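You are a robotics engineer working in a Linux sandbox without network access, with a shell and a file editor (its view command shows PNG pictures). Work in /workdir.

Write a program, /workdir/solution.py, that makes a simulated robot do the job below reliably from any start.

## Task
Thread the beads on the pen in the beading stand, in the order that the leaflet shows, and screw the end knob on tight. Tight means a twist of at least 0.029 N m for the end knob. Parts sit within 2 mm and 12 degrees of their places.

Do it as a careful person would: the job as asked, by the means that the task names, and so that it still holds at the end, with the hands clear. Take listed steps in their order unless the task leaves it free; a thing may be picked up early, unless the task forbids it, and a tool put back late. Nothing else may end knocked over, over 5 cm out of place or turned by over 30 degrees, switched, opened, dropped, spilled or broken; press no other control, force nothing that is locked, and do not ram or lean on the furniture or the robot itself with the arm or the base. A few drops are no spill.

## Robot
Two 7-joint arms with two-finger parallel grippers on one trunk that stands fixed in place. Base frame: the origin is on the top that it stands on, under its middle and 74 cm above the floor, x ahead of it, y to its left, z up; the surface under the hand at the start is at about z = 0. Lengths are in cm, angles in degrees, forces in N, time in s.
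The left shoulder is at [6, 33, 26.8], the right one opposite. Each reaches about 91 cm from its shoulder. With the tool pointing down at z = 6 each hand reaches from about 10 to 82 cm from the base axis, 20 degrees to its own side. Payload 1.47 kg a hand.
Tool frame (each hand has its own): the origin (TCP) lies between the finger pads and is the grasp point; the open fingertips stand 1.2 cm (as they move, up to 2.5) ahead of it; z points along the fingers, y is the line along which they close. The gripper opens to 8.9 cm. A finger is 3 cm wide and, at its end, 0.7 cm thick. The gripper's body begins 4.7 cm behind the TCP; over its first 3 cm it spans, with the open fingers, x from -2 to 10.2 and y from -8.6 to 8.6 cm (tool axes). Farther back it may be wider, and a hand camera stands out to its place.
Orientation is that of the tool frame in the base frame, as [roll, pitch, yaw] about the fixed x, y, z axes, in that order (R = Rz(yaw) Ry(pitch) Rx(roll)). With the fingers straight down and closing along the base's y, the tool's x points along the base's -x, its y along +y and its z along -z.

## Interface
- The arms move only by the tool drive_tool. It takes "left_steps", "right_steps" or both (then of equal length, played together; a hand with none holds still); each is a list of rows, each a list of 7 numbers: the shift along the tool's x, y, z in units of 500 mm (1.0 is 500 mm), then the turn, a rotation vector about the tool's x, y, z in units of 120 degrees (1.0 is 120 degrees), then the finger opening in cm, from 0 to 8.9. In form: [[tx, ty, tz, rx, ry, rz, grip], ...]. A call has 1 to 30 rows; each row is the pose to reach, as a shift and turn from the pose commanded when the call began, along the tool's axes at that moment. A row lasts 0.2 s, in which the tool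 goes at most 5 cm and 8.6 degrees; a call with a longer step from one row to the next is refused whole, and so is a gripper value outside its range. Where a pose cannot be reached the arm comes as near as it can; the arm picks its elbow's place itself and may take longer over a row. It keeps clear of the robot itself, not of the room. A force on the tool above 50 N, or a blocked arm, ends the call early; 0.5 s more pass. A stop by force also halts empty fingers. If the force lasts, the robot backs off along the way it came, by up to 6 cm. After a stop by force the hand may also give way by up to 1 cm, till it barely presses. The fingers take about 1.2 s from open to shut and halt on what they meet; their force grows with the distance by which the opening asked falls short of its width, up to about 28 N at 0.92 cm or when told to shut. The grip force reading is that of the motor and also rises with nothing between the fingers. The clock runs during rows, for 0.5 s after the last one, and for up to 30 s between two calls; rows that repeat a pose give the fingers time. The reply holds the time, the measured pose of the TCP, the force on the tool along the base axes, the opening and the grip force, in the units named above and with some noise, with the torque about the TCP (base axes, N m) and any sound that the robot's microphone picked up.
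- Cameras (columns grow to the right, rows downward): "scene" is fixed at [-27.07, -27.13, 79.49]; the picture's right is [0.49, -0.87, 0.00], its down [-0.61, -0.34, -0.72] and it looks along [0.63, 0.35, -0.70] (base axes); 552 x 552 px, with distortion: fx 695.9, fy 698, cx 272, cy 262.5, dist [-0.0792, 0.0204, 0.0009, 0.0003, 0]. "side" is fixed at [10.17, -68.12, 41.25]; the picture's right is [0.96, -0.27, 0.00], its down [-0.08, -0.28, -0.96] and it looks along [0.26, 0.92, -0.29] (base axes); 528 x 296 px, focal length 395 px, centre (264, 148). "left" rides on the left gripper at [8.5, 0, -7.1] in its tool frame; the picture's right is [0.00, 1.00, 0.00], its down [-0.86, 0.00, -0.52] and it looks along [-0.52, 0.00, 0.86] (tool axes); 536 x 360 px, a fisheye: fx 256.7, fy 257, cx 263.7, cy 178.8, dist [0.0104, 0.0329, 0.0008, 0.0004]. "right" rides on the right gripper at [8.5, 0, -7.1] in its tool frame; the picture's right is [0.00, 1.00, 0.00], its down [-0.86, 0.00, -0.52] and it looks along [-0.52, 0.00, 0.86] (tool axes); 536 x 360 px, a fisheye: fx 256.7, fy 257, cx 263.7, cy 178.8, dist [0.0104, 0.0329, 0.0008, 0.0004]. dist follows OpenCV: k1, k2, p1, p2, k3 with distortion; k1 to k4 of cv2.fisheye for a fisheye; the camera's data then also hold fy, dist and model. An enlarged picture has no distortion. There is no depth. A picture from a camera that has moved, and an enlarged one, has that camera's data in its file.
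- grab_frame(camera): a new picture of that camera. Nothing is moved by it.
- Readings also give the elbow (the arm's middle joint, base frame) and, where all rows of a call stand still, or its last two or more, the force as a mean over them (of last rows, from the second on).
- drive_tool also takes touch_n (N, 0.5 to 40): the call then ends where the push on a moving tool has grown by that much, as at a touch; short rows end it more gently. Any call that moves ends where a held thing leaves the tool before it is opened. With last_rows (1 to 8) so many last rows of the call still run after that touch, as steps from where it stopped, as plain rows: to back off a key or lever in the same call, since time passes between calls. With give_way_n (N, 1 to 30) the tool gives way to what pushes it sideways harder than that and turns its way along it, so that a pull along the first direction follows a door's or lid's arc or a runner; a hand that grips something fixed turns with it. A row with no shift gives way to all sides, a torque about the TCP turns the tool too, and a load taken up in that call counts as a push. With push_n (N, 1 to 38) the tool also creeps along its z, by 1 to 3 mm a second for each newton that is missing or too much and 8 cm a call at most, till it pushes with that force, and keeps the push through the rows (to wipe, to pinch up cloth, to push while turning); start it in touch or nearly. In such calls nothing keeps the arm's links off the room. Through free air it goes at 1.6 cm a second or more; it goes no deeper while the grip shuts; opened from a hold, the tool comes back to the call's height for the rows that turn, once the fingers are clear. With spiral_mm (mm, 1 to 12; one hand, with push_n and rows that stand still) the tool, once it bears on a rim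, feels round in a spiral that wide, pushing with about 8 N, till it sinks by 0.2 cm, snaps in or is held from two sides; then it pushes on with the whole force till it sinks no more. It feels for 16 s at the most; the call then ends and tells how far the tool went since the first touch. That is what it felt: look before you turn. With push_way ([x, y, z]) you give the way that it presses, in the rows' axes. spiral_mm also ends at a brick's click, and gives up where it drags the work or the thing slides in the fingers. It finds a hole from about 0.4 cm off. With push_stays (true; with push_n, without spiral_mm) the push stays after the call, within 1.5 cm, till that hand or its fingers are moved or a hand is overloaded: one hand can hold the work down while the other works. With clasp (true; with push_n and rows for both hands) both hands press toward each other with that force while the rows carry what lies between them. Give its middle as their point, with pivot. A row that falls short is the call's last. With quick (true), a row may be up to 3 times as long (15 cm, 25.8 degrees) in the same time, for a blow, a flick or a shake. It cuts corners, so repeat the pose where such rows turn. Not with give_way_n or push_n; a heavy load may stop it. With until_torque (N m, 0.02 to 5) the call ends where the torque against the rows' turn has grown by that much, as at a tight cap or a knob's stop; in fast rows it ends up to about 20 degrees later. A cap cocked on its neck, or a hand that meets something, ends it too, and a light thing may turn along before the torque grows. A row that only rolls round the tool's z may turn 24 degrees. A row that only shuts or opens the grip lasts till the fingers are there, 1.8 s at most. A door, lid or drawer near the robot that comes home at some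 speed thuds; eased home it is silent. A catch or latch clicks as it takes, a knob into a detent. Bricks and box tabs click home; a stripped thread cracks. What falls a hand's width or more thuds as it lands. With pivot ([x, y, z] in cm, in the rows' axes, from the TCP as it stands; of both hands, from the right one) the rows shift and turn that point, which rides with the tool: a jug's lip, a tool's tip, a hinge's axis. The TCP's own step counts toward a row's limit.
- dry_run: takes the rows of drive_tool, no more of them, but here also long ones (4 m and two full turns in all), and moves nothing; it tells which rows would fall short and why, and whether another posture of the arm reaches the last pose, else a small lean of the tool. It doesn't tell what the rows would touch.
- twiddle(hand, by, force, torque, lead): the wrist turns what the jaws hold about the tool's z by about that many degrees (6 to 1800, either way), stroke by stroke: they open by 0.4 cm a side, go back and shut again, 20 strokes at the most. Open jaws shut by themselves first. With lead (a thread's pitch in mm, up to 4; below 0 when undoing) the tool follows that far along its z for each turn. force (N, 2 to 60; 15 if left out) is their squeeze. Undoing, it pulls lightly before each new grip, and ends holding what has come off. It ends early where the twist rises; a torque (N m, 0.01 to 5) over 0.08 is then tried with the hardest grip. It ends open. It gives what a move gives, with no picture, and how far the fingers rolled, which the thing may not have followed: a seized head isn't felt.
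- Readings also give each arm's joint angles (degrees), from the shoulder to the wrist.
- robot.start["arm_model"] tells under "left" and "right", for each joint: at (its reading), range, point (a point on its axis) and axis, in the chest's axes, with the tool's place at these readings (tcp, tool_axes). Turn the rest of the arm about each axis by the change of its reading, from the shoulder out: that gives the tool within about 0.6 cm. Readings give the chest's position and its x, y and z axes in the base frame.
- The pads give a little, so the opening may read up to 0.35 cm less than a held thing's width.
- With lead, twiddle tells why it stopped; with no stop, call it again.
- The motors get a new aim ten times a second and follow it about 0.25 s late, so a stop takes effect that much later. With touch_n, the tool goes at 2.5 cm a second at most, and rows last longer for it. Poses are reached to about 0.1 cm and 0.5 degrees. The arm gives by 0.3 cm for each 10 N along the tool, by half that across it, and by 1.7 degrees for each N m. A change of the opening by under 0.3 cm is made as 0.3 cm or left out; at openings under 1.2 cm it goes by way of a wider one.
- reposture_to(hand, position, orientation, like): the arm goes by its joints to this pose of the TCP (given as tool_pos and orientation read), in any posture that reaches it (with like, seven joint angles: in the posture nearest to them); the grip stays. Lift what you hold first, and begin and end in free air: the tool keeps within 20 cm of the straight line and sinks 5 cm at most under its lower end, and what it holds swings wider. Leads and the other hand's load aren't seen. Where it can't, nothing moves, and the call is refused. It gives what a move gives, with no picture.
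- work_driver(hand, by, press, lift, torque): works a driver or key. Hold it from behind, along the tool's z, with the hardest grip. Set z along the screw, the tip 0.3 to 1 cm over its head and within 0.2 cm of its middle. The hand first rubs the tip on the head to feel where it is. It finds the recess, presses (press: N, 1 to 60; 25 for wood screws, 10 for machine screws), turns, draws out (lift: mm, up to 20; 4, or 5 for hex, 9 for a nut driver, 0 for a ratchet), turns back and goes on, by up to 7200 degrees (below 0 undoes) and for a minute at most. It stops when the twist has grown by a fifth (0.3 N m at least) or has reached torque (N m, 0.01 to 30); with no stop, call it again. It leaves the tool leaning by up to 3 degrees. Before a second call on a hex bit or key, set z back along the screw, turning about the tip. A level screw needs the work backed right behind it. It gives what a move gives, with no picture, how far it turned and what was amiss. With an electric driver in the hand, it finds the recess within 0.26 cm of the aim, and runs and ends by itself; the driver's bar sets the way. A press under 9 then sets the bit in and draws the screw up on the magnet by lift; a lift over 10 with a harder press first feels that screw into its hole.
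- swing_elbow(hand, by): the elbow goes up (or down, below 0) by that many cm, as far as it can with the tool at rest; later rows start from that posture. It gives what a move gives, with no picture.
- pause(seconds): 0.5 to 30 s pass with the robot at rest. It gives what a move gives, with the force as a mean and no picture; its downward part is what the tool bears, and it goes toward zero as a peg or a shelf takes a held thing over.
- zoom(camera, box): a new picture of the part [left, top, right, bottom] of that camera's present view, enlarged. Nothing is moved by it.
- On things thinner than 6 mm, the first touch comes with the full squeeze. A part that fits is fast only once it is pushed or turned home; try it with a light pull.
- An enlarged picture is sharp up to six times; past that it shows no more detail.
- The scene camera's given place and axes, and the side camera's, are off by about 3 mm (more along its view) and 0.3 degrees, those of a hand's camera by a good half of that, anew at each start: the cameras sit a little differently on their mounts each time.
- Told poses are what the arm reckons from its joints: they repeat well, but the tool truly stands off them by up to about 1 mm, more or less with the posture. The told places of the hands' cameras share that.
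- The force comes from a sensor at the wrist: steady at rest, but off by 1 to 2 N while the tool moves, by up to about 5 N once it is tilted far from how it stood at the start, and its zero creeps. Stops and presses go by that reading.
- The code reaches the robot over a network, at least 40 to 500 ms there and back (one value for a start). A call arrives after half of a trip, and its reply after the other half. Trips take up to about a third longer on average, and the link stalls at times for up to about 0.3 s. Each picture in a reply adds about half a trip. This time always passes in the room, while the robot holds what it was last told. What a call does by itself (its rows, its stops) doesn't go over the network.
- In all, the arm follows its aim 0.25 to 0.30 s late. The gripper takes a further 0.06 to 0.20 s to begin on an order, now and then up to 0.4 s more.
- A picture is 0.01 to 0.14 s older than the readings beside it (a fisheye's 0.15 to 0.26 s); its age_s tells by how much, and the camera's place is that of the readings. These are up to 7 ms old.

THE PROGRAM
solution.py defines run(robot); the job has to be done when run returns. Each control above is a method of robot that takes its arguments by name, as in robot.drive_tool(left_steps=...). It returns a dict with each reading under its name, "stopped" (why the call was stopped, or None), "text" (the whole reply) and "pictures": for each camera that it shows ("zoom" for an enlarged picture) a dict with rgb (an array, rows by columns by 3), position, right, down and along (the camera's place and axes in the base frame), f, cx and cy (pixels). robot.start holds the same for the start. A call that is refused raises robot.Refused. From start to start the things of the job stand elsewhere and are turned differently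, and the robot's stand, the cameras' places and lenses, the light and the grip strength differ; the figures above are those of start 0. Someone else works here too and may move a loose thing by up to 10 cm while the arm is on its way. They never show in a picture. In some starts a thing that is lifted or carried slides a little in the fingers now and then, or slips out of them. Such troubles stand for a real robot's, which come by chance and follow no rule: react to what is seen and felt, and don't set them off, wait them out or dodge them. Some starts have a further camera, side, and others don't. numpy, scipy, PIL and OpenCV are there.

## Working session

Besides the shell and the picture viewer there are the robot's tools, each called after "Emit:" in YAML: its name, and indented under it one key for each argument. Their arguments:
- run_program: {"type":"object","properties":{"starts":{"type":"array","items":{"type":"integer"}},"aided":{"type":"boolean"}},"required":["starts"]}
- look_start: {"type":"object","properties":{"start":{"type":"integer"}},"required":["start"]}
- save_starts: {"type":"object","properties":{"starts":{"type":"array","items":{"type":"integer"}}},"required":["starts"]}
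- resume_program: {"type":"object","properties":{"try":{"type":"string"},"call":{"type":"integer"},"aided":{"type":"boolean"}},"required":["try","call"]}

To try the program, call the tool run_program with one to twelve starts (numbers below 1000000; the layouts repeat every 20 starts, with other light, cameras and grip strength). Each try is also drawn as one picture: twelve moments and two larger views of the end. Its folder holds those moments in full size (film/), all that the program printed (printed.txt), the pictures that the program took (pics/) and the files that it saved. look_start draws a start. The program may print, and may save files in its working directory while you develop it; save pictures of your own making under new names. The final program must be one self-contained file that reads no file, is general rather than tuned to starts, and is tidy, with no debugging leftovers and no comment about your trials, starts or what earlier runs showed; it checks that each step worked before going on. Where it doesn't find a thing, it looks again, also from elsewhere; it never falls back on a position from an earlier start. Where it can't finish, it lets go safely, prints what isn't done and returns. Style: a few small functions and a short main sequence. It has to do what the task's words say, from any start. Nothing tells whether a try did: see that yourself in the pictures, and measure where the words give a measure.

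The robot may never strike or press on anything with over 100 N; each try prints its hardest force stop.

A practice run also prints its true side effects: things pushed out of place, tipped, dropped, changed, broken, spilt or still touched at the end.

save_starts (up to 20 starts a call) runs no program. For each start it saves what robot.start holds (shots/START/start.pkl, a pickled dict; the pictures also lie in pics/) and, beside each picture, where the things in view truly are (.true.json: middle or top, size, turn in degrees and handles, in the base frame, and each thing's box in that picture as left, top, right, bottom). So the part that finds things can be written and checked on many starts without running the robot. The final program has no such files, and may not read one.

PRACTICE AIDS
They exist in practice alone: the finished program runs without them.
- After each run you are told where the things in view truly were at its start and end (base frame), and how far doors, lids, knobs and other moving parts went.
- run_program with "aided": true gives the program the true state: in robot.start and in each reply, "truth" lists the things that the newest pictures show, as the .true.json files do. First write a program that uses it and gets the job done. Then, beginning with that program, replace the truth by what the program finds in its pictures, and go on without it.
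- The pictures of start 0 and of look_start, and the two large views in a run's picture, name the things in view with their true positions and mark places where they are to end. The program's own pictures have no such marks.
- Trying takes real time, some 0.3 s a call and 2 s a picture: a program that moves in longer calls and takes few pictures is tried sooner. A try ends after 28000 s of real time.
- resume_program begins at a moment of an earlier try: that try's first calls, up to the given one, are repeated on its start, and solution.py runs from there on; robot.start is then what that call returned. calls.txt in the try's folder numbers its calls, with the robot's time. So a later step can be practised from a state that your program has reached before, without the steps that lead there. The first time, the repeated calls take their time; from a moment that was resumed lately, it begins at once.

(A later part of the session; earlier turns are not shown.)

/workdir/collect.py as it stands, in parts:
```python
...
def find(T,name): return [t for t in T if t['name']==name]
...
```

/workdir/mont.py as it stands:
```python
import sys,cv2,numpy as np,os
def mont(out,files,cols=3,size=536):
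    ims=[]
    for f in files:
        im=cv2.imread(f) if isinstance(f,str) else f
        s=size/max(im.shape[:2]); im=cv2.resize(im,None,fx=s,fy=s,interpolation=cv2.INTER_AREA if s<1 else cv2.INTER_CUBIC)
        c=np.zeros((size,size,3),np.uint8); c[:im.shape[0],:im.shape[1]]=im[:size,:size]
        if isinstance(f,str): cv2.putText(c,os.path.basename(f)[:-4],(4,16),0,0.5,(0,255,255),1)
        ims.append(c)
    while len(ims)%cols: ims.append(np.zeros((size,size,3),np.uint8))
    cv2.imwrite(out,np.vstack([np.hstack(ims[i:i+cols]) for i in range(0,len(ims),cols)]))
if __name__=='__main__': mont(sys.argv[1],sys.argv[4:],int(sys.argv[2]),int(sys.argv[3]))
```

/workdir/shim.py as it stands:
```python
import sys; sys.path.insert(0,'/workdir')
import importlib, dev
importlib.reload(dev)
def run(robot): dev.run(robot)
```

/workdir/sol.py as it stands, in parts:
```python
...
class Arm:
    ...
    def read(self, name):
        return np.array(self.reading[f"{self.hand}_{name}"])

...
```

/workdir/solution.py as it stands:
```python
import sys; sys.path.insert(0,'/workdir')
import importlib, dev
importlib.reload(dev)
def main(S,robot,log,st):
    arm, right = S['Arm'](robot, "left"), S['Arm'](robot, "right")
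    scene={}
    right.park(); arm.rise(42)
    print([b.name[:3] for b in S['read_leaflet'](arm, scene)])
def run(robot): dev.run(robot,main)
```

Emit:
run_program:
  starts: [112,116,114,105,119,102]
  aided: true

```text
start 112: the program ran to its end; ended at 20 s after 11 calls; force stops 0; side effects: none; picture: runs/025_start112/film.png
truly, at the start (base frame, cm): beadable pen middle [23.0, 7.5, 9.2], turned -90.0 degrees; disc bead middle [25.1, -17.8, 2.6], turned 80.0 degrees; spacer bead middle [22.9, -4.5, 2.5], turned 80.0 degrees; disc bead middle [19.9, -21.1, 2.6], turned 80.0 degrees; spacer bead middle [22.1, -8.7, 2.5], turned 80.0 degrees; glitter ball bead middle [26.7, -9.5, 3.1], turned 80.0 degrees; spacer bead middle [21.4, -12.8, 2.5], turned 80.0 degrees; disc bead middle [23.6, -26.0, 2.6], turned 80.0 degrees; spacer bead middle [20.6, -16.9, 2.5], turned 80.0 degrees; disc bead middle [19.1, -25.2, 2.6], turned 80.0 degrees; end knob middle [27.4, -5.4, 2.9], turned 80.0 degrees; beading leaflet middle [47.4, -6.3, 13.3], turned -95.0 degrees; folded purple t-shirt middle [43.0, -43.0, 3.1], turned -89.0 degrees; folded purple t-shirt middle [44.0, -42.6, 1.0], turned -91.0 degrees; barrel bead middle [25.9, -13.6, 2.9], turned 80.0 degrees; barrel bead middle [24.4, -21.9, 2.9], turned 80.0 degrees
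truly, at the end (base frame, cm): beadable pen middle [23.0, 7.5, 9.2], turned -90.0 degrees; disc bead middle [25.1, -17.8, 2.6], turned 80.0 degrees; spacer bead middle [22.9, -4.5, 2.5], turned 80.0 degrees; disc bead middle [19.9, -21.1, 2.6], turned 80.0 degrees; spacer bead middle [22.1, -8.7, 2.5], turned 80.0 degrees; glitter ball bead middle [26.7, -9.5, 3.1], turned 80.0 degrees; spacer bead middle [21.4, -12.8, 2.5], turned 80.0 degrees; disc bead middle [23.6, -26.0, 2.6], turned 80.0 degrees; spacer bead middle [20.6, -16.9, 2.5], turned 80.0 degrees; disc bead middle [19.1, -25.2, 2.6], turned 80.0 degrees; end knob middle [27.4, -5.4, 2.9], turned 80.0 degrees; beading leaflet middle [47.4, -6.3, 13.3], turned -95.0 degrees; barrel bead middle [25.9, -13.6, 2.9], turned 80.0 degrees; beading stand middle [23.0, 7.5, 2.6], turned -90.0 degrees; bead board middle [23.3, -15.3, 1.3], turned -100.0 degrees; barrel bead middle [24.4, -21.9, 2.9], turned 80.0 degrees
['gre', 'gol', 'blu', 'gol', 'pin', 'gol', 'pur', 'gol', 'red']

start 116: the program ran to its end; ended at 32 s after 17 calls; force stops 0; side effects: none; picture: runs/025_start116/film.png
truly, at the start (base frame, cm): beadable pen middle [18.0, 7.5, 9.2], turned -90.0 degrees; disc bead middle [24.8, -14.2, 2.6], turned 92.0 degrees; spacer bead middle [19.8, -1.8, 2.5], turned 92.0 degrees; disc bead middle [20.4, -18.6, 2.6], turned 92.0 degrees; spacer bead middle [19.9, -6.0, 2.5], turned 92.0 degrees; glitter ball bead middle [24.5, -5.8, 3.1], turned 92.0 degrees; spacer bead middle [20.1, -10.2, 2.5], turned 92.0 degrees; disc bead middle [25.1, -22.6, 2.6], turned 92.0 degrees; spacer bead middle [20.2, -14.4, 2.5], turned 92.0 degrees; disc bead middle [20.5, -22.8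, 2.6], turned 92.0 degrees; end knob middle [24.4, -1.6, 2.9], turned 92.0 degrees; beading leaflet middle [44.3, -6.6, 13.3], turned -78.0 degrees; folded purple t-shirt middle [38.0, -43.0, 3.1], turned -89.0 degrees; folded purple t-shirt middle [39.0, -42.5, 1.0], turned -91.0 degrees; barrel bead middle [24.7, -10.0, 2.9], turned 92.0 degrees; barrel bead middle [25.0, -18.4, 2.9], turned 92.0 degrees
truly, at the end (base frame, cm): beadable pen middle [18.0, 7.5, 9.2], turned -90.0 degrees; disc bead middle [24.8, -14.2, 2.6], turned 92.0 degrees; spacer bead middle [19.8, -1.8, 2.5], turned 92.0 degrees; disc bead middle [20.4, -18.6, 2.6], turned 92.0 degrees; glitter ball bead middle [24.5, -5.8, 3.1], turned 92.0 degrees; disc bead middle [25.1, -22.6, 2.6], turned 92.0 degrees; spacer bead middle [20.2, -14.4, 2.5], turned 92.0 degrees; disc bead middle [20.5, -22.8, 2.6], turned 92.0 degrees; end knob middle [24.4, -1.6, 2.9], turned 92.0 degrees; barrel bead middle [24.7, -10.0, 2.9], turned 92.0 degrees; beading leaflet middle [44.3, -6.6, 13.3], turned -78.0 degrees; barrel bead middle [25.0, -18.4, 2.9], turned 92.0 degrees; bead board middle [22.5, -12.2, 1.3], turned -88.0 degrees; beading stand middle [18.0, 7.5, 2.6], turned -90.0 degrees
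['gre', 'gol', 'blu', 'gol', 'pin', 'gol', 'pur', 'gol', 'red']

start 114: the program ran to its end; ended at 21 s after 11 calls; force stops 0; side effects: none; picture: runs/025_start114/film.png
truly, at the start (base frame, cm): beadable pen middle [23.0, 7.5, 9.2], turned -90.0 degrees; disc bead middle [28.9, -16.2, 2.6], turned 69.0 degrees; spacer bead middle [29.0, -2.8, 2.5], turned 69.0 degrees; disc bead middle [23.1, -18.5, 2.6], turned 69.0 degrees; spacer bead middle [27.5, -6.7, 2.5], turned 69.0 degrees; glitter ball bead middle [31.8, -8.3, 3.1], turned 69.0 degrees; spacer bead middle [26.0, -10.6, 2.5], turned 69.0 degrees; disc bead middle [25.9, -24.0, 2.6], turned 69.0 degrees; spacer bead middle [24.5, -14.6, 2.5], turned 69.0 degrees; disc bead middle [21.6, -22.4, 2.6], turned 69.0 degrees; end knob middle [33.3, -4.4, 2.9], turned 69.0 degrees; folded purple t-shirt middle [43.0, -43.0, 3.1], turned -89.0 degrees; folded purple t-shirt middle [44.0, -42.5, 1.0], turned -91.0 degrees; barrel bead middle [27.4, -20.1, 2.9], turned 69.0 degrees; beading leaflet middle [52.1, -0.2, 13.3], turned -79.0 degrees; barrel bead middle [30.3, -12.2, 2.9], turned 69.0 degrees
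truly, at the end (base frame, cm): beadable pen middle [23.0, 7.5, 9.2], turned -90.0 degrees; disc bead middle [28.9, -16.2, 2.6], turned 69.0 degrees; spacer bead middle [29.0, -2.8, 2.5], turned 69.0 degrees; disc bead middle [23.1, -18.5, 2.6], turned 69.0 degrees; spacer bead middle [27.5, -6.7, 2.5], turned 69.0 degrees; glitter ball bead middle [31.8, -8.3, 3.1], turned 69.0 degrees; spacer bead middle [26.0, -10.6, 2.5], turned 69.0 degrees; disc bead middle [25.9, -24.0, 2.6], turned 69.0 degrees; spacer bead middle [24.5, -14.6, 2.5], turned 69.0 degrees; disc bead middle [21.6, -22.4, 2.6], turned 69.0 degrees; end knob middle [33.3, -4.4, 2.9], turned 69.0 degrees; beading leaflet middle [52.1, -0.2, 13.3], turned -79.0 degrees; beading stand middle [23.0, 7.5, 2.6], turned -90.0 degrees; barrel bead middle [30.3, -12.2, 2.9], turned 69.0 degrees; bead board middle [27.4, -13.4, 1.3], turned -111.0 degrees; barrel bead middle [27.4, -20.1, 2.9], turned 69.0 degrees
['gre', 'gol', 'blu', 'gol', 'pin', 'gol', 'pur', 'gol', 'red']

start 105: the program ran to its end; ended at 21 s after 11 calls; force stops 0; side effects: none; picture: runs/025_start105/film.png
truly, at the start (base frame, cm): beadable pen middle [18.0, 27.5, 9.2], turned -90.0 degrees; disc bead middle [24.7, 2.2, 2.6], turned 76.0 degrees; spacer bead middle [23.3, 15.5, 2.5], turned 76.0 degrees; disc bead middle [19.2, -0.8, 2.6], turned 76.0 degrees; spacer bead middle [22.3, 11.4, 2.5], turned 76.0 degrees; glitter ball bead middle [26.7, 10.3, 3.1], turned 76.0 degrees; spacer bead middle [21.2, 7.4, 2.5], turned 76.0 degrees; disc bead middle [22.6, -6.0, 2.6], turned 76.0 degrees; spacer bead middle [20.2, 3.3, 2.5], turned 76.0 degrees; disc bead middle [18.1, -4.8, 2.6],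 turned 76.0 degrees; end knob middle [27.8, 14.4, 2.9], turned 76.0 degrees; beading leaflet middle [42.7, 28.9, 13.3], turned -90.0 degrees; barrel bead middle [23.6, -1.9, 2.9], turned 76.0 degrees; barrel bead middle [25.7, 6.2, 2.9], turned 76.0 degrees; bead board middle [22.9, 4.8, 1.3], turned -104.0 degrees; folded purple t-shirt middle [38.0, -23.0, 3.1], turned -89.0 degrees
truly, at the end (base frame, cm): beadable pen middle [18.0, 27.5, 9.2], turned -90.0 degrees; disc bead middle [24.7, 2.2, 2.6], turned 76.0 degrees; spacer bead middle [23.3, 15.5, 2.5], turned 76.0 degrees; disc bead middle [19.2, -0.8, 2.6], turned 76.0 degrees; spacer bead middle [22.3, 11.4, 2.5], turned 76.0 degrees; glitter ball bead middle [26.7, 10.3, 3.1], turned 76.0 degrees; spacer bead middle [21.2, 7.4, 2.5], turned 76.0 degrees; disc bead middle [22.6, -6.0, 2.6], turned 76.0 degrees; spacer bead middle [20.2, 3.3, 2.5], turned 76.0 degrees; disc bead middle [18.1, -4.8, 2.6], turned 76.0 degrees; end knob middle [27.8, 14.4, 2.9], turned 76.0 degrees; barrel bead middle [25.7, 6.2, 2.9], turned 76.0 degrees; beading leaflet middle [42.7, 28.9, 13.3], turned -90.0 degrees; barrel bead middle [23.6, -1.9, 2.9], turned 76.0 degrees; bead board middle [22.9, 4.8, 1.3], turned -104.0 degrees; beading stand middle [18.0, 27.5, 2.6], turned -90.0 degrees
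['gre', 'gol', 'blu', 'gol', 'pin', 'gol', 'pur', 'gol', 'red']

start 119: the program ran to its end; ended at 20 s after 11 calls; force stops 0; side effects: none; picture: runs/025_start119/film.png
truly, at the start (base frame, cm): beadable pen middle [18.0, 12.5, 9.2], turned -90.0 degrees; disc bead middle [24.6, -13.3, 2.6], turned 84.0 degrees; spacer bead middle [21.3, -0.3, 2.5], turned 84.0 degrees; disc bead middle [19.6, -17.0, 2.6], turned 84.0 degrees; spacer bead middle [20.9, -4.4, 2.5], turned 84.0 degrees; glitter ball bead middle [25.5, -4.9, 3.1], turned 84.0 degrees; spacer bead middle [20.5, -8.6, 2.5], turned 84.0 degrees; disc bead middle [23.7, -21.6, 2.6], turned 84.0 degrees; spacer bead middle [20.0, -12.8, 2.5], turned 84.0 degrees; disc bead middle [19.2, -21.2, 2.6], turned 84.0 degrees; end knob middle [25.9, -0.8, 2.9], turned 84.0 degrees; beading leaflet middle [46.0, 2.8, 13.3], turned -106.0 degrees; folded purple t-shirt middle [38.0, -38.0, 3.1], turned -89.0 degrees; folded purple t-shirt middle [39.0, -37.5, 1.0], turned -91.0 degrees; barrel bead middle [25.0, -9.1, 2.9], turned 84.0 degrees; barrel bead middle [24.2, -17.5, 2.9], turned 84.0 degrees
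truly, at the end (base frame, cm): beadable pen middle [18.0, 12.5, 9.2], turned -90.0 degrees; disc bead middle [24.6, -13.3, 2.6], turned 84.0 degrees; disc bead middle [19.6, -17.0, 2.6], turned 84.0 degrees; glitter ball bead middle [25.5, -4.9, 3.1], turned 84.0 degrees; spacer bead middle [20.5, -8.6, 2.5], turned 84.0 degrees; disc bead middle [23.7, -21.6, 2.6], turned 84.0 degrees; spacer bead middle [20.0, -12.8, 2.5], turned 84.0 degrees; disc bead middle [19.2, -21.2, 2.6], turned 84.0 degrees; end knob middle [25.9, -0.8, 2.9], turned 84.0 degrees; beading leaflet middle [46.0, 2.8, 13.3], turned -106.0 degrees; beading stand middle [18.0, 12.5, 2.6], turned -90.0 degrees; barrel bead middle [25.0, -9.1, 2.9], turned 84.0 degrees; bead board middle [22.5, -11.0, 1.3], turned -96.0 degrees
['gre', 'gol', 'blu', 'gol', 'pin', 'gol', 'pur', 'gol', 'red']

start 102: the program ran to its end; ended at 23 s after 11 calls; force stops 0; side effects: none; picture: runs/025_start102/film.png
truly, at the start (base frame, cm): beadable pen middle [28.0, 27.5, 9.2], turned -90.0 degrees; disc bead middle [24.4, 0.4, 2.6], turned 60.0 degrees; spacer bead middle [26.8, 13.6, 2.5], turned 60.0 degrees; disc bead middle [18.3, -0.9, 2.6], turned 60.0 degrees; spacer bead middle [24.7, 10.0, 2.5], turned 60.0 degrees; glitter ball bead middle [28.6, 7.7, 3.1], turned 60.0 degrees; spacer bead middle [22.5, 6.4, 2.5], turned 60.0 degrees; disc bead middle [20.1, -6.8, 2.6], turned 60.0 degrees; spacer bead middle [20.4, 2.8, 2.5], turned 60.0 degrees; disc bead middle [16.1, -4.5, 2.6], turned 60.0 degrees; end knob middle [30.7, 11.3, 2.9], turned 60.0 degrees; beading leaflet middle [55.5, 20.4, 13.3], turned -82.0 degrees; beading stand middle [28.0, 27.5, 2.6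], turned -90.0 degrees; folded purple t-shirt middle [48.0, -22.9, 3.1], turned -89.0 degrees; barrel bead middle [26.5, 4.0, 2.9], turned 60.0 degrees; folded purple t-shirt middle [49.0, -22.5, 1.0], turned -91.0 degrees
truly, at the end (base frame, cm): beadable pen middle [28.0, 27.5, 9.2], turned -90.0 degrees; disc bead middle [24.4, 0.4, 2.6], turned 60.0 degrees; spacer bead middle [26.8, 13.6, 2.5], turned 60.0 degrees; disc bead middle [18.3, -0.9, 2.6], turned 60.0 degrees; spacer bead middle [24.7, 10.0, 2.5], turned 60.0 degrees; glitter ball bead middle [28.6, 7.7, 3.1], turned 60.0 degrees; spacer bead middle [22.5, 6.4, 2.5], turned 60.0 degrees; disc bead middle [20.1, -6.8, 2.6], turned 60.0 degrees; spacer bead middle [20.4, 2.8, 2.5], turned 60.0 degrees; disc bead middle [16.1, -4.5, 2.6], turned 60.0 degrees; end knob middle [30.7, 11.3, 2.9], turned 60.0 degrees; beading leaflet middle [55.5, 20.4, 13.3], turned -82.0 degrees; beading stand middle [28.0, 27.5, 2.6], turned -90.0 degrees; barrel bead middle [26.5, 4.0, 2.9], turned 60.0 degrees; bead board middle [23.4, 3.4, 1.3], turned -120.0 degrees; barrel bead middle [22.2, -3.2, 2.9], turned 60.0 degrees
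['gre', 'gol', 'blu', 'gol', 'pin', 'gol', 'pur', 'gol', 'red']
```

```bash
cd /workdir && for d in runs/025*; do echo $d; grep -v "pic z\|#[345] " $d/log.txt | cut -c1-170 | grep "repos\|icons\|match_l\|REF\|STOP"; done; python mont.py v/a.png 3 400 runs/025*/z/*read_leaflet.jpg
```

```text
runs/025_start102
    #7 repos l t14.6 [34.99, 5.0, 41.01] [179.9, -0.2, 0.0] F [-0.1, 0.0, 0.2] Tz 0.0 op 8.88 j [ 30 -13  12 100   3  92  42]  
  match_leaflet  (0.886 60 [23.33  3.67  0.4 ]) = (0.702 -81 [46.33 19.67  0.  ])
    #10 repos l t22.1 [33.47, 17.66, 40.97] [179.8, 29.9, -171.2] F [-0.1, -0.1, 0.2] Tz -0.02 op 8.88 j [  42  -47    2  134  -22   76 -125]  
  icons [ 138.   35. -132.   35.  -23.   35. -105.   35.   -7.] [0.36 0.41 0.5  0.39 0.49 0.41 0.39 0.41 0.52]
runs/025_start105
    #7 repos l t14.2 [35.05, 5.04, 41.0] [179.9, 0.0, -0.1] F [0.1, -0.1, 0.3] Tz -0.01 op 8.89 j [ 32 -13  10 100   2  92  42]  
  match_leaflet  (0.841 75 [22.67  4.67  0.4 ]) = (0.674 -90 [32.67 28.67  0.  ])
    #10 repos l t20.1 [26.68, 11.72, 40.96] [-179.9, 29.9, -135.0] F [0.1, 0.0, 0.0] Tz -0.01 op 8.89 j [ 43 -30  18 118 -20  98 -78]  
  icons [ 138.   37. -132.   37.  -22.   37. -103.   36.    2.] [0.34 0.4  0.51 0.43 0.45 0.36 0.38 0.41 0.56]
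runs/025_start112
    #7 repos l t13.3 [34.96, 4.99, 40.97] [179.9, 0.1, 0.0] F [-0.5, 0.2, -0.2] Tz 0.0 op 8.88 j [ 28 -13  14 100   3  92  41]  
  match_leaflet  (0.901 81 [ 23.33 -15.33   0.4 ]) = (0.554 -99 [38.33 -4.33  0.  ])
    #10 repos l t19.8 [25.51, -2.24, 40.99] [180.0, 29.8, 170.9] F [-0.6, -0.1, -0.3] Tz 0.02 op 8.88 j [  57  -27   14  120  -20   72 -115]  
  icons [ 134.   41. -133.   39.  -27.   41. -105.   41.   -6.] [0.41 0.44 0.5  0.41 0.48 0.42 0.41 0.43 0.49]
runs/025_start114
    #7 repos l t14.0 [34.98, 4.99, 40.98] [-180.0, 0.1, -0.1] F [0.0, -0.2, -0.1] Tz 0.01 op 8.88 j [ 26 -13  15 100   3  92  41]  
  match_leaflet  (0.919 69 [ 27.67 -13.67   0.4 ]) = (0.782 -78 [42.67 -1.67  0.  ])
    #10 repos l t20.9 [29.51, 1.88, 41.01] [180.0, 30.1, 177.2] F [0.2, -0.3, 0.0] Tz 0.04 op 8.88 j [  49  -30   14  122  -20   72 -117]  
  icons [ 141.   35. -133.   32.  -23.   35. -107.   33.  -13.] [0.35 0.37 0.45 0.34 0.48 0.37 0.37 0.34 0.42]
runs/025_start116
    #7 repos l t12.4 [34.98, 4.99, 41.01] [-180.0, 0.0, -0.1] F [-0.2, 0.3, 0.2] Tz 0.0 op 8.89 j [ 26 -13  15 100   3  92  41]  
  match_leaflet  (0.916 93 [ 22.33 -12.33   0.4 ]) = (0.442 -78 [ 36.33 -15.33   0.  ])
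    #10 repos l t19.3 [24.2, -5.63, 40.96] [-179.9, 30.0, 162.1] F [-0.3, 0.5, 0.0] Tz -0.03 op 8.89 j [  60  -24   14  118  -20   68 -120]  
  icons [  38. -132.   34.  -60.   38. -105.   38.   -8.  -27.] [0.43 0.49 0.36 0.01 0.44 0.42 0.4  0.49 0.14]
    #13 repos l t25.6 [30.29, -14.34, 40.02] [-179.9, -0.1, -30.1] F [-0.2, 0.2, -0.3] Tz 0.01 op 8.89 j [65 14 -3 71  1 95 32]  
  match_leaflet  (0.926 93 [ 22.67 -12.     0.4 ]) = (0.717 -78 [34.67 -8.    0.  ])
    #16 repos l t31.7 [21.47, -4.47, 41.01] [-180.0, 29.9, 177.1] F [-0.4, 0.2, -0.2] Tz -0.01 op 8.89 j [  58  -22   21  114  -22   79 -103]  
  icons [ 136.   38. -131.   34.  -24.   38. -104.   37.   -8.] [0.39 0.43 0.5  0.37 0.5  0.43 0.41 0.4  0.49]
runs/025_start119
    #7 repos l t13.2 [34.98, 5.01, 40.94] [-179.9, 0.1, 0.0] F [0.1, 0.1, -0.2] Tz 0.0 op 8.88 j [ 24 -13  16 100   4  92  41]  SOUND [('head pan, tilt', [-10.2, 60.6])]
  match_leaflet  (0.947 84 [ 22.67 -11.     0.4 ]) = (0.699 -105 [36.67  5.    0.  ])
    #10 repos l t19.8 [24.12, 8.38, 41.0] [-179.7, 29.9, 165.2] F [0.0, 0.1, 0.0] Tz -0.01 op 8.88 j [  67  -49    3  135  -22   77 -124]  SOUND [('head pan, tilt', [-10.
  icons [ 136.   38. -132.   38.  -23.   37. -104.   38.   -5.] [0.35 0.41 0.49 0.4  0.49 0.4  0.37 0.4  0.5 ]
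```

View /workdir/v/a.png

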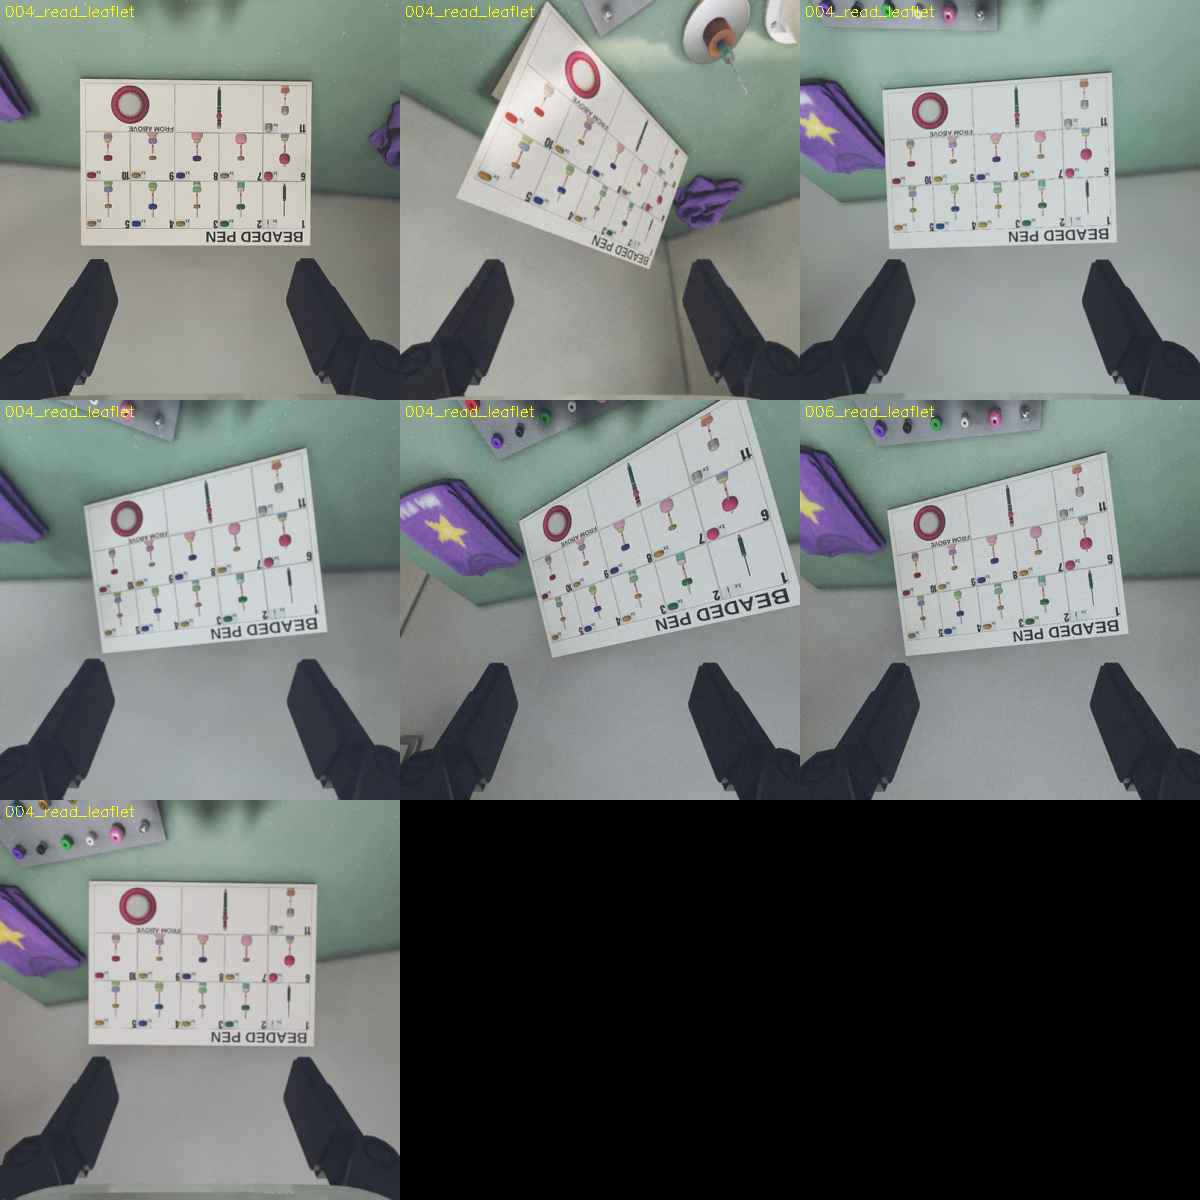

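```bash
cd /workdir && cp shim.py solution.py && cat > rep.py <<'E'
import sys,glob,re,numpy as np
for d in sorted(glob.glob(sys.argv[1])):
    L=open(d+'/log.txt').read().split('\n')
    cnt=lambda p:sum(bool(re.search(p,l)) for l in L)
    print(d[5:],L[-2],'arm','R' if cnt('drive r')>20 else 'L','| picks',cnt('^pick>'),'surv',cnt('pic .*_survey'),'insp',cnt('pic .*_inspect'),'tip',cnt('pic .*_find_tip')/2,'seen',cnt('pic .*_seen_on'),'stops',cnt('STOP'),'dry',cnt('  dry'),'ref',cnt('REFUSED'),'free3d',cnt(r'0.700 0.700 0.700'))
    sc=lambda p:[float(m[1]) for l in L if (m:=re.search(p+r'.* = \((\S+) ',l))]
    mn=lambda p:min(sc(p),default=None)
    print('   min board',mn('match_outline  bead board ='),'stand',mn('match_outline  beading'),'leaf',mn('match_leaflet'),'rod',mn(r'ROD .*0.100 0.100'),'inhand',mn('0.700 0.700 0'),'seen',mn('0.400 0.400 0.150'))
    k=[i for i,l in enumerate(L) if l.startswith('screw_down>')]
    if k:
        K=[l for l in L[k[-1]:] if ' drive ' in l]
        tz=[float(re.search(r'Tz (\S+)',l)[1]) for l in K]; yaw=[float(re.search(r'\] \[\S+ \S+ (\S+)\]',l)[1]) for l in K]; op=[float(re.search(r'op (\S+)',l)[1]) for l in K]
        tot=sum((yaw[i-1]-yaw[i]+180)%360-180 for i in range(1,len(K)) if op[i]<1.6 and op[i-1]<1.6)
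        print('   knob',[l.split('=')[1] for l in L if 'free_yaws' in l],'turned',round(tot),'Tz',tz[-13:-2],'minop',min(op))
    for l in L:
        if 'EXC' in l or 'REFUSED' in l or ('STOP' in l and 'as much as' not in l) or ('SOUND' in l and 'sound' in l): print('   !',l[:60],l[l.find('STOP'):][:200] if 'STOP' in l else l[-150:])
E
```

```text
(no output)
```

Emit:
run_program:
  starts: [120,123,126,127,128,139]
  aided: true

```text
start 120: the program ran to its end; ended at 714 s after 495 calls; force stops 0; side effects: none; picture: runs/026_start120/film.png
truly, at the start (base frame, cm): beadable pen middle [23.0, 22.5, 9.2], turned -90.0 degrees; disc bead middle [24.7, -1.2, 2.6], turned 107.0 degrees; spacer bead middle [16.6, 9.4, 2.5], turned 107.0 degrees; disc bead middle [21.6, -6.6, 2.6], turned 107.0 degrees; spacer bead middle [17.9, 5.4, 2.5], turned 107.0 degrees; glitter ball bead middle [22.3, 6.8, 3.1], turned 107.0 degrees; spacer bead middle [19.1, 1.4, 2.5], turned 107.0 degrees; disc bead middle [27.2, -9.2, 2.6], turned 107.0 degrees; spacer bead middle [20.4, -2.6, 2.5], turned 107.0 degrees; disc bead middle [22.8, -10.6, 2.6], turned 107.0 degrees; end knob middle [21.0, 10.8, 2.9], turned 107.0 degrees; beading leaflet middle [51.9, 26.0, 13.3], turned -96.0 degrees; barrel bead middle [23.5, 2.8, 2.9], turned 107.0 degrees; beading stand middle [23.0, 22.5, 2.6], turned -90.0 degrees; barrel bead middle [26.0, -5.2, 2.9], turned 107.0 degrees; bead board middle [21.9, 0.1, 1.3], turned -73.0 degrees
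truly, at the end (base frame, cm): beadable pen middle [23.0, 22.5, 9.2], turned -96.0 degrees; disc bead middle [23.0, 22.5, 9.8], turned 117.0 degrees; disc bead middle [23.0, 22.5, 11.0], turned 134.0 degrees; spacer bead middle [23.0, 22.5, 11.6], turned 123.0 degrees; glitter ball bead middle [23.0, 22.5, 12.8], turned 119.0 degrees; disc bead middle [23.0, 22.5, 14.6], turned 125.0 degrees; spacer bead middle [23.0, 22.5, 15.2], turned 128.0 degrees; disc bead middle [23.0, 22.5, 15.8], turned 138.0 degrees; end knob middle [23.0, 22.5, 16.9], turned 87.0 degrees; beading stand middle [23.0, 22.5, 2.6], turned -90.0 degrees; barrel bead middle [23.5, 2.8, 2.9], turned 107.0 degrees; beading leaflet middle [51.9, 26.0, 13.3], turned -96.0 degrees; bead board middle [22.0, 0.2, 1.3], turned -73.0 degrees; barrel bead middle [26.0, -5.2, 2.9], turned 107.0 degrees
The beads are threaded and the end knob is tight.

start 123: the program ran to its end; ended at 722 s after 455 calls; force stops 0; side effects: bead pen tipped; picture: runs/026_start123/film.png
truly, at the start (base frame, cm): beadable pen middle [28.0, 17.5, 9.2], turned -90.0 degrees; disc bead middle [26.2, -7.4, 2.6], turned 99.0 degrees; spacer bead middle [19.8, 4.3, 2.5], turned 99.0 degrees; disc bead middle [22.3, -12.3, 2.6], turned 99.0 degrees; spacer bead middle [20.4, 0.2, 2.5], turned 99.0 degrees; glitter ball bead middle [25.0, 0.9, 3.1], turned 99.0 degrees; spacer bead middle [21.1, -4.0, 2.5], turned 99.0 degrees; disc bead middle [27.5, -15.7, 2.6], turned 99.0 degrees; spacer bead middle [21.7, -8.1, 2.5], turned 99.0 degrees; disc bead middle [22.9, -16.4, 2.6], turned 99.0 degrees; end knob middle [24.4, 5.0, 2.9], turned 99.0 degrees; folded purple t-shirt middle [48.0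, -32.9, 3.1], turned -89.0 degrees; beading leaflet middle [55.1, 17.2, 13.3], turned -94.0 degrees; folded purple t-shirt middle [49.0, -32.5, 1.0], turned -91.0 degrees; beading stand middle [28.0, 17.5, 2.6], turned -90.0 degrees; barrel bead middle [26.9, -11.6, 2.9], turned 99.0 degrees
truly, at the end (base frame, cm): beadable pen middle [24.5, -11.6, 1.8], turned 55.0 degrees; disc bead middle [24.0, -11.1, 1.7], turned -127.0 degrees; spacer bead middle [22.3, -9.9, 1.8], turned -126.0 degrees; disc bead middle [22.8, -10.3, 1.8], turned -125.0 degrees; spacer bead middle [23.4, -10.7, 1.8], turned -125.0 degrees; glitter ball bead middle [21.3, -9.2, 2.0], turned -126.0 degrees; spacer bead middle [20.4, -8.5, 1.9], turned -113.0 degrees; disc bead middle [19.9, -8.1, 1.9], turned -123.0 degrees; spacer bead middle [19.4, -7.7, 1.9], turned -112.0 degrees; disc bead middle [18.8, -7.4, 1.9], turned 9.0 degrees; end knob middle [18.0, -6.7, 2.0], turned -123.0 degrees; barrel bead middle [25.9, -3.2, 2.9], turned 95.0 degrees; barrel bead middle [27.0, -11.5, 2.9], turned 98.0 degrees; bead board middle [23.9, -5.6, 1.3], turned -82.0 degrees; beading stand middle [28.0, 17.5, 2.6], turned -90.0 degrees; beading leaflet middle [55.1, 17.2, 13.3], turned -94.0 degrees
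Stopped: the end knob could not be picked up. Not done: end knob.

start 126: the program ran to its end; ended at 778 s after 407 calls; force stops 0; side effects: none; picture: runs/026_start126/film.png
truly, at the start (base frame, cm): beadable pen middle [28.0, 22.5, 9.2], turned -90.0 degrees; disc bead middle [33.2, -1.3, 2.6], turned 99.0 degrees; spacer bead middle [26.7, 10.4, 2.5], turned 99.0 degrees; disc bead middle [29.2, -6.2, 2.6], turned 99.0 degrees; spacer bead middle [27.4, 6.3, 2.5], turned 99.0 degrees; glitter ball bead middle [31.9, 7.0, 3.1], turned 99.0 degrees; spacer bead middle [28.0, 2.1, 2.5], turned 99.0 degrees; disc bead middle [34.4, -9.7, 2.6], turned 99.0 degrees; spacer bead middle [28.6, -2.0, 2.5], turned 99.0 degrees; disc bead middle [29.9, -10.3, 2.6], turned 99.0 degrees; end knob middle [31.3, 11.1, 2.9], turned 99.0 degrees; folded purple t-shirt middle [48.0, -27.9, 3.1], turned -89.0 degrees; folded purple t-shirt middle [49.0, -27.5, 1.0], turned -91.0 degrees; barrel bead middle [33.8, -5.5, 2.9], turned 99.0 degrees; barrel bead middle [32.5, 2.8, 2.9], turned 99.0 degrees; beading leaflet middle [55.9, 20.4, 13.3], turned -86.0 degrees
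truly, at the end (base frame, cm): beadable pen middle [27.9, 22.4, 9.2], turned -90.0 degrees; disc bead middle [27.9, 22.3, 9.8], turned 141.0 degrees; spacer bead middle [27.9, 22.2, 15.2], turned 136.0 degrees; disc bead middle [28.0, 22.4, 11.0], turned 127.0 degrees; spacer bead middle [27.9, 22.3, 11.6], turned 139.0 degrees; glitter ball bead middle [27.9, 22.3, 12.8], turned 122.0 degrees; spacer bead middle [27.9, 22.3, 14.0], turned 140.0 degrees; disc bead middle [27.9, 22.2, 14.6], turned 136.0 degrees; spacer bead middle [28.0, 22.3, 10.4], turned 134.0 degrees; disc bead middle [27.9, 22.2, 15.8], turned 127.0 degrees; end knob middle [29.9, 14.8, 0.6], turned 103.0 degrees; barrel bead middle [32.5, 2.8, 2.9], turned 98.0 degrees; barrel bead middle [33.7, -5.5, 2.9], turned 98.0 degrees; bead board middle [30.5, 0.4, 1.3], turned -82.0 degrees; beading stand middle [28.0, 22.5, 2.6], turned -90.0 degrees; beading leaflet middle [55.9, 20.4, 13.3], turned -86.0 degrees
Stopped: the end knob could not be picked up. Not done: end knob.

start 127: the program ran to its end; ended at 639 s after 463 calls; force stops 0; side effects: none; picture: runs/026_start127/film.png
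truly, at the start (base frame, cm): beadable pen middle [28.0, 22.5, 9.2], turned -90.0 degrees; disc bead middle [34.7, -3.5, 2.6], turned 71.0 degrees; spacer bead middle [34.4, 9.9, 2.5], turned 71.0 degrees; disc bead middle [28.9, -6.0, 2.6], turned 71.0 degrees; spacer bead middle [33.0, 6.0, 2.5], turned 71.0 degrees; glitter ball bead middle [37.4, 4.5, 3.1], turned 71.0 degrees; spacer bead middle [31.7, 2.0, 2.5], turned 71.0 degrees; disc bead middle [31.9, -11.4, 2.6], turned 71.0 degrees; spacer bead middle [30.3, -2.0, 2.5], turned 71.0 degrees; disc bead middle [27.6, -9.9, 2.6], turned 71.0 degrees; end knob middle [38.7, 8.4, 2.9], turned 71.0 degrees; beading leaflet middle [56.6, 17.9, 13.3], turned -98.0 degrees; barrel bead middle [36.0, 0.5, 2.9], turned 71.0 degrees; beading stand middle [28.0, 22.5, 2.6], turned -90.0 degrees; barrel bead middle [33.3, -7.5, 2.9], turned 71.0 degrees; bead board middle [33.2, -0.7, 1.3], turned -109.0 degrees
truly, at the end (base frame, cm): beadable pen middle [28.0, 22.5, 9.2], turned -97.0 degrees; disc bead middle [28.0, 22.5, 9.8], turned 108.0 degrees; spacer bead middle [28.0, 22.5, 10.4], turned 78.0 degrees; disc bead middle [28.0, 22.5, 11.0], turned 89.0 degrees; spacer bead middle [28.0, 22.5, 11.6], turned 89.0 degrees; glitter ball bead middle [28.0, 22.5, 12.8], turned 119.0 degrees; spacer bead middle [28.0, 22.5, 14.0], turned 72.0 degrees; disc bead middle [28.0, 22.5, 14.6], turned 93.0 degrees; spacer bead middle [28.0, 22.5, 15.2], turned 80.0 degrees; disc bead middle [28.0, 22.5, 15.8], turned 96.0 degrees; end knob middle [28.0, 22.5, 16.9], turned 131.0 degrees; beading stand middle [28.0, 22.5, 2.6], turned -91.0 degrees; beading leaflet middle [56.6, 17.9, 13.3], turned -98.0 degrees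; barrel bead middle [36.3, 0.6, 2.9], turned 71.0 degrees; bead board middle [33.5, -0.6, 1.3], turned -109.0 degrees; barrel bead middle [33.5, -7.3, 2.9], turned 71.0 degrees
The beads are threaded and the end knob is tight.

start 128: the program ran to its end; ended at 726 s after 488 calls; force stops 0; side effects: none; picture: runs/026_start128/film.png
truly, at the start (base frame, cm): beadable pen middle [18.0, 12.5, 9.2], turned -90.0 degrees; disc bead middle [21.7, -8.7, 2.6], turned 120.0 degrees; spacer bead middle [11.5, 0.0, 2.5], turned 120.0 degrees; disc bead middle [19.8, -14.6, 2.6], turned 120.0 degrees; spacer bead middle [13.5, -3.7, 2.5], turned 120.0 degrees; glitter ball bead middle [17.5, -1.4, 3.1], turned 120.0 degrees; spacer bead middle [15.6, -7.3, 2.5], turned 120.0 degrees; disc bead middle [25.9, -16.0, 2.6], turned 120.0 degrees; spacer bead middle [17.7, -11.0, 2.5], turned 120.0 degrees; disc bead middle [21.9, -18.2, 2.6], turned 120.0 degrees; end knob middle [15.4, 2.3, 2.9], turned 120.0 degrees; beading leaflet middle [44.9, 1.6, 13.3], turned -93.0 degrees; folded purple t-shirt middle [38.0, -38.0, 3.1], turned -89.0 degrees; folded purple t-shirt middle [39.0, -37.5, 1.0], turned -91.0 degrees; barrel bead middle [23.8, -12.3, 2.9], turned 120.0 degrees; barrel bead middle [19.6, -5.0, 2.9], turned 120.0 degrees
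truly, at the end (base frame, cm): beadable pen middle [18.1, 12.5, 9.2], turned -98.0 degrees; disc bead middle [18.1, 12.5, 9.8], turned 132.0 degrees; spacer bead middle [18.1, 12.5, 15.2], turned 83.0 degrees; disc bead middle [18.1, 12.5, 11.0], turned 140.0 degrees; spacer bead middle [18.1, 12.5, 14.0], turned 75.0 degrees; glitter ball bead middle [18.1, 12.5, 12.8], turned 91.0 degrees; spacer bead middle [18.2, 12.5, 11.6], turned 47.0 degrees; disc bead middle [18.1, 12.5, 14.6], turned 110.0 degrees; disc bead middle [18.1, 12.5, 15.8], turned 134.0 degrees; end knob middle [18.1, 12.5, 16.9], turned -32.0 degrees; beading stand middle [18.1, 12.5, 2.6], turned -92.0 degrees; barrel bead middle [19.7, -5.0, 2.9], turned 120.0 degrees; beading leaflet middle [44.9, 1.6, 13.3], turned -93.0 degrees; bead board middle [18.7, -8.0, 1.3], turned -60.0 degrees; barrel bead middle [23.8, -12.3, 2.9], turned 120.0 degrees
The beads are threaded and the end knob is tight.

start 139: the program ran to its end; ended at 513 s after 350 calls; force stops 0; side effects: none; picture: runs/026_start139/film.png
truly, at the start (base frame, cm): beadable pen middle [18.0, 12.5, 9.2], turned -90.0 degrees; disc bead middle [24.6, -13.3, 2.6], turned 84.0 degrees; spacer bead middle [21.3, -0.3, 2.5], turned 84.0 degrees; disc bead middle [19.6, -17.0, 2.6], turned 84.0 degrees; spacer bead middle [20.9, -4.4, 2.5], turned 84.0 degrees; glitter ball bead middle [25.5, -4.9, 3.1], turned 84.0 degrees; spacer bead middle [20.5, -8.6, 2.5], turned 84.0 degrees; disc bead middle [23.7, -21.6, 2.6], turned 84.0 degrees; spacer bead middle [20.0, -12.8, 2.5], turned 84.0 degrees; disc bead middle [19.2, -21.2, 2.6], turned 84.0 degrees; end knob middle [25.9, -0.8, 2.9],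 turned 84.0 degrees; beading leaflet middle [46.0, 2.8, 13.3], turned -106.0 degrees; folded purple t-shirt middle [38.0, -38.0, 3.1], turned -89.0 degrees; folded purple t-shirt middle [39.0, -37.5, 1.0], turned -91.0 degrees; barrel bead middle [25.0, -9.1, 2.9], turned 84.0 degrees; barrel bead middle [24.2, -17.5, 2.9], turned 84.0 degrees
truly, at the end (base frame, cm): beadable pen middle [18.0, 12.5, 9.2], turned -90.0 degrees; disc bead middle [18.0, 12.5, 9.8], turned 168.0 degrees; disc bead middle [18.0, 12.5, 11.0], turned 96.0 degrees; spacer bead middle [18.0, 12.5, 11.6], turned 75.0 degrees; glitter ball bead middle [18.0, 12.5, 12.8], turned 96.0 degrees; spacer bead middle [18.0, 12.5, 15.2], turned 103.0 degrees; disc bead middle [18.0, 12.5, 14.6], turned 176.0 degrees; spacer bead middle [18.1, 12.5, 14.0], turned 99.0 degrees; disc bead middle [18.0, 12.5, 15.8], turned 94.0 degrees; end knob middle [25.9, -0.7, 2.9], turned 83.0 degrees; barrel bead middle [25.1, -9.1, 2.9], turned 84.0 degrees; beading leaflet middle [46.0, 2.8, 13.3], turned -106.0 degrees; bead board middle [22.6, -11.0, 1.3], turned -96.0 degrees; barrel bead middle [24.2, -17.5, 2.9], turned 84.0 degrees; beading stand middle [18.0, 12.5, 2.6], turned -90.0 degrees
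Stopped: the pen's rod was not found. Not done: end knob.
```

```bash
cd /workdir; python rep.py 'runs/026*'
```

```text
026_start120 END calls 495 pics 78 real 1516 arm L | picks 10 surv 11 insp 11 tip 12.0 seen 9 stops 13 dry 0 ref 0 free3d 0
   min board None stand 0.877 leaf 0.741 rod 0.374 inhand 0.479 seen 0.549
   knob [' (58.392 -121.608)'] turned 2204 Tz [0.01, 0.02, 0.0, 0.0, -0.01, 0.0, 0.02, 0.04, 0.05, 0.0, 0.0] minop 1.2
026_start123 END calls 455 pics 101 real 1295 arm L | picks 11 surv 16 insp 23 tip 13.0 seen 9 stops 17 dry 0 ref 0 free3d 0
   min board None stand 0.732 leaf 0.416 rod 0.188 inhand 0.38 seen 0.548
026_start126 END calls 407 pics 101 real 1107 arm L | picks 11 surv 16 insp 23 tip 13.0 seen 9 stops 2 dry 0 ref 0 free3d 4
   min board None stand 0.774 leaf 0.682 rod 0.211 inhand 0.191 seen 0.526
   !     #315 drive l t574.8 [28.09, 22.04, 24.62] [179.7, -0.2,  STOP stopped in row 7 (left hand): the held thing left the tool; the commanded pose is now the measured one SOUND [('heard', 'thud'), ('stopped in row 7 (left hand)', 'the held thing left the tool; th
026_start127 END calls 463 pics 78 real 1413 arm L | picks 10 surv 11 insp 11 tip 12.0 seen 9 stops 1 dry 0 ref 0 free3d 0
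   min board None stand 0.785 leaf 0.559 rod 0.398 inhand 0.389 seen 0.566
   knob [' (64.841 -115.159)'] turned 2219 Tz [0.0, 0.02, -0.01, 0.01, 0.0, 0.01, 0.02, 0.05, 0.08, 0.0, 0.0] minop 1.19
026_start128 END calls 488 pics 79 real 1633 arm L | picks 10 surv 11 insp 12 tip 12.0 seen 9 stops 8 dry 0 ref 0 free3d 0
   min board None stand 0.867 leaf 0.631 rod 0.416 inhand 0.466 seen 0.536
   knob [' (30.548 -149.452)'] turned 2250 Tz [-0.01, -0.01, -0.02, -0.01, 0.01, 0.01, 0.01, 0.03, 0.05, -0.02, -0.01] minop 1.21
026_start139 END calls 350 pics 86 real 892 arm L | picks 10 surv 15 insp 10 tip 15.0 seen 9 stops 5 dry 0 ref 0 free3d 0
   min board None stand 0.615 leaf 0.509 rod 0.149 inhand 0.549 seen 0.572
```

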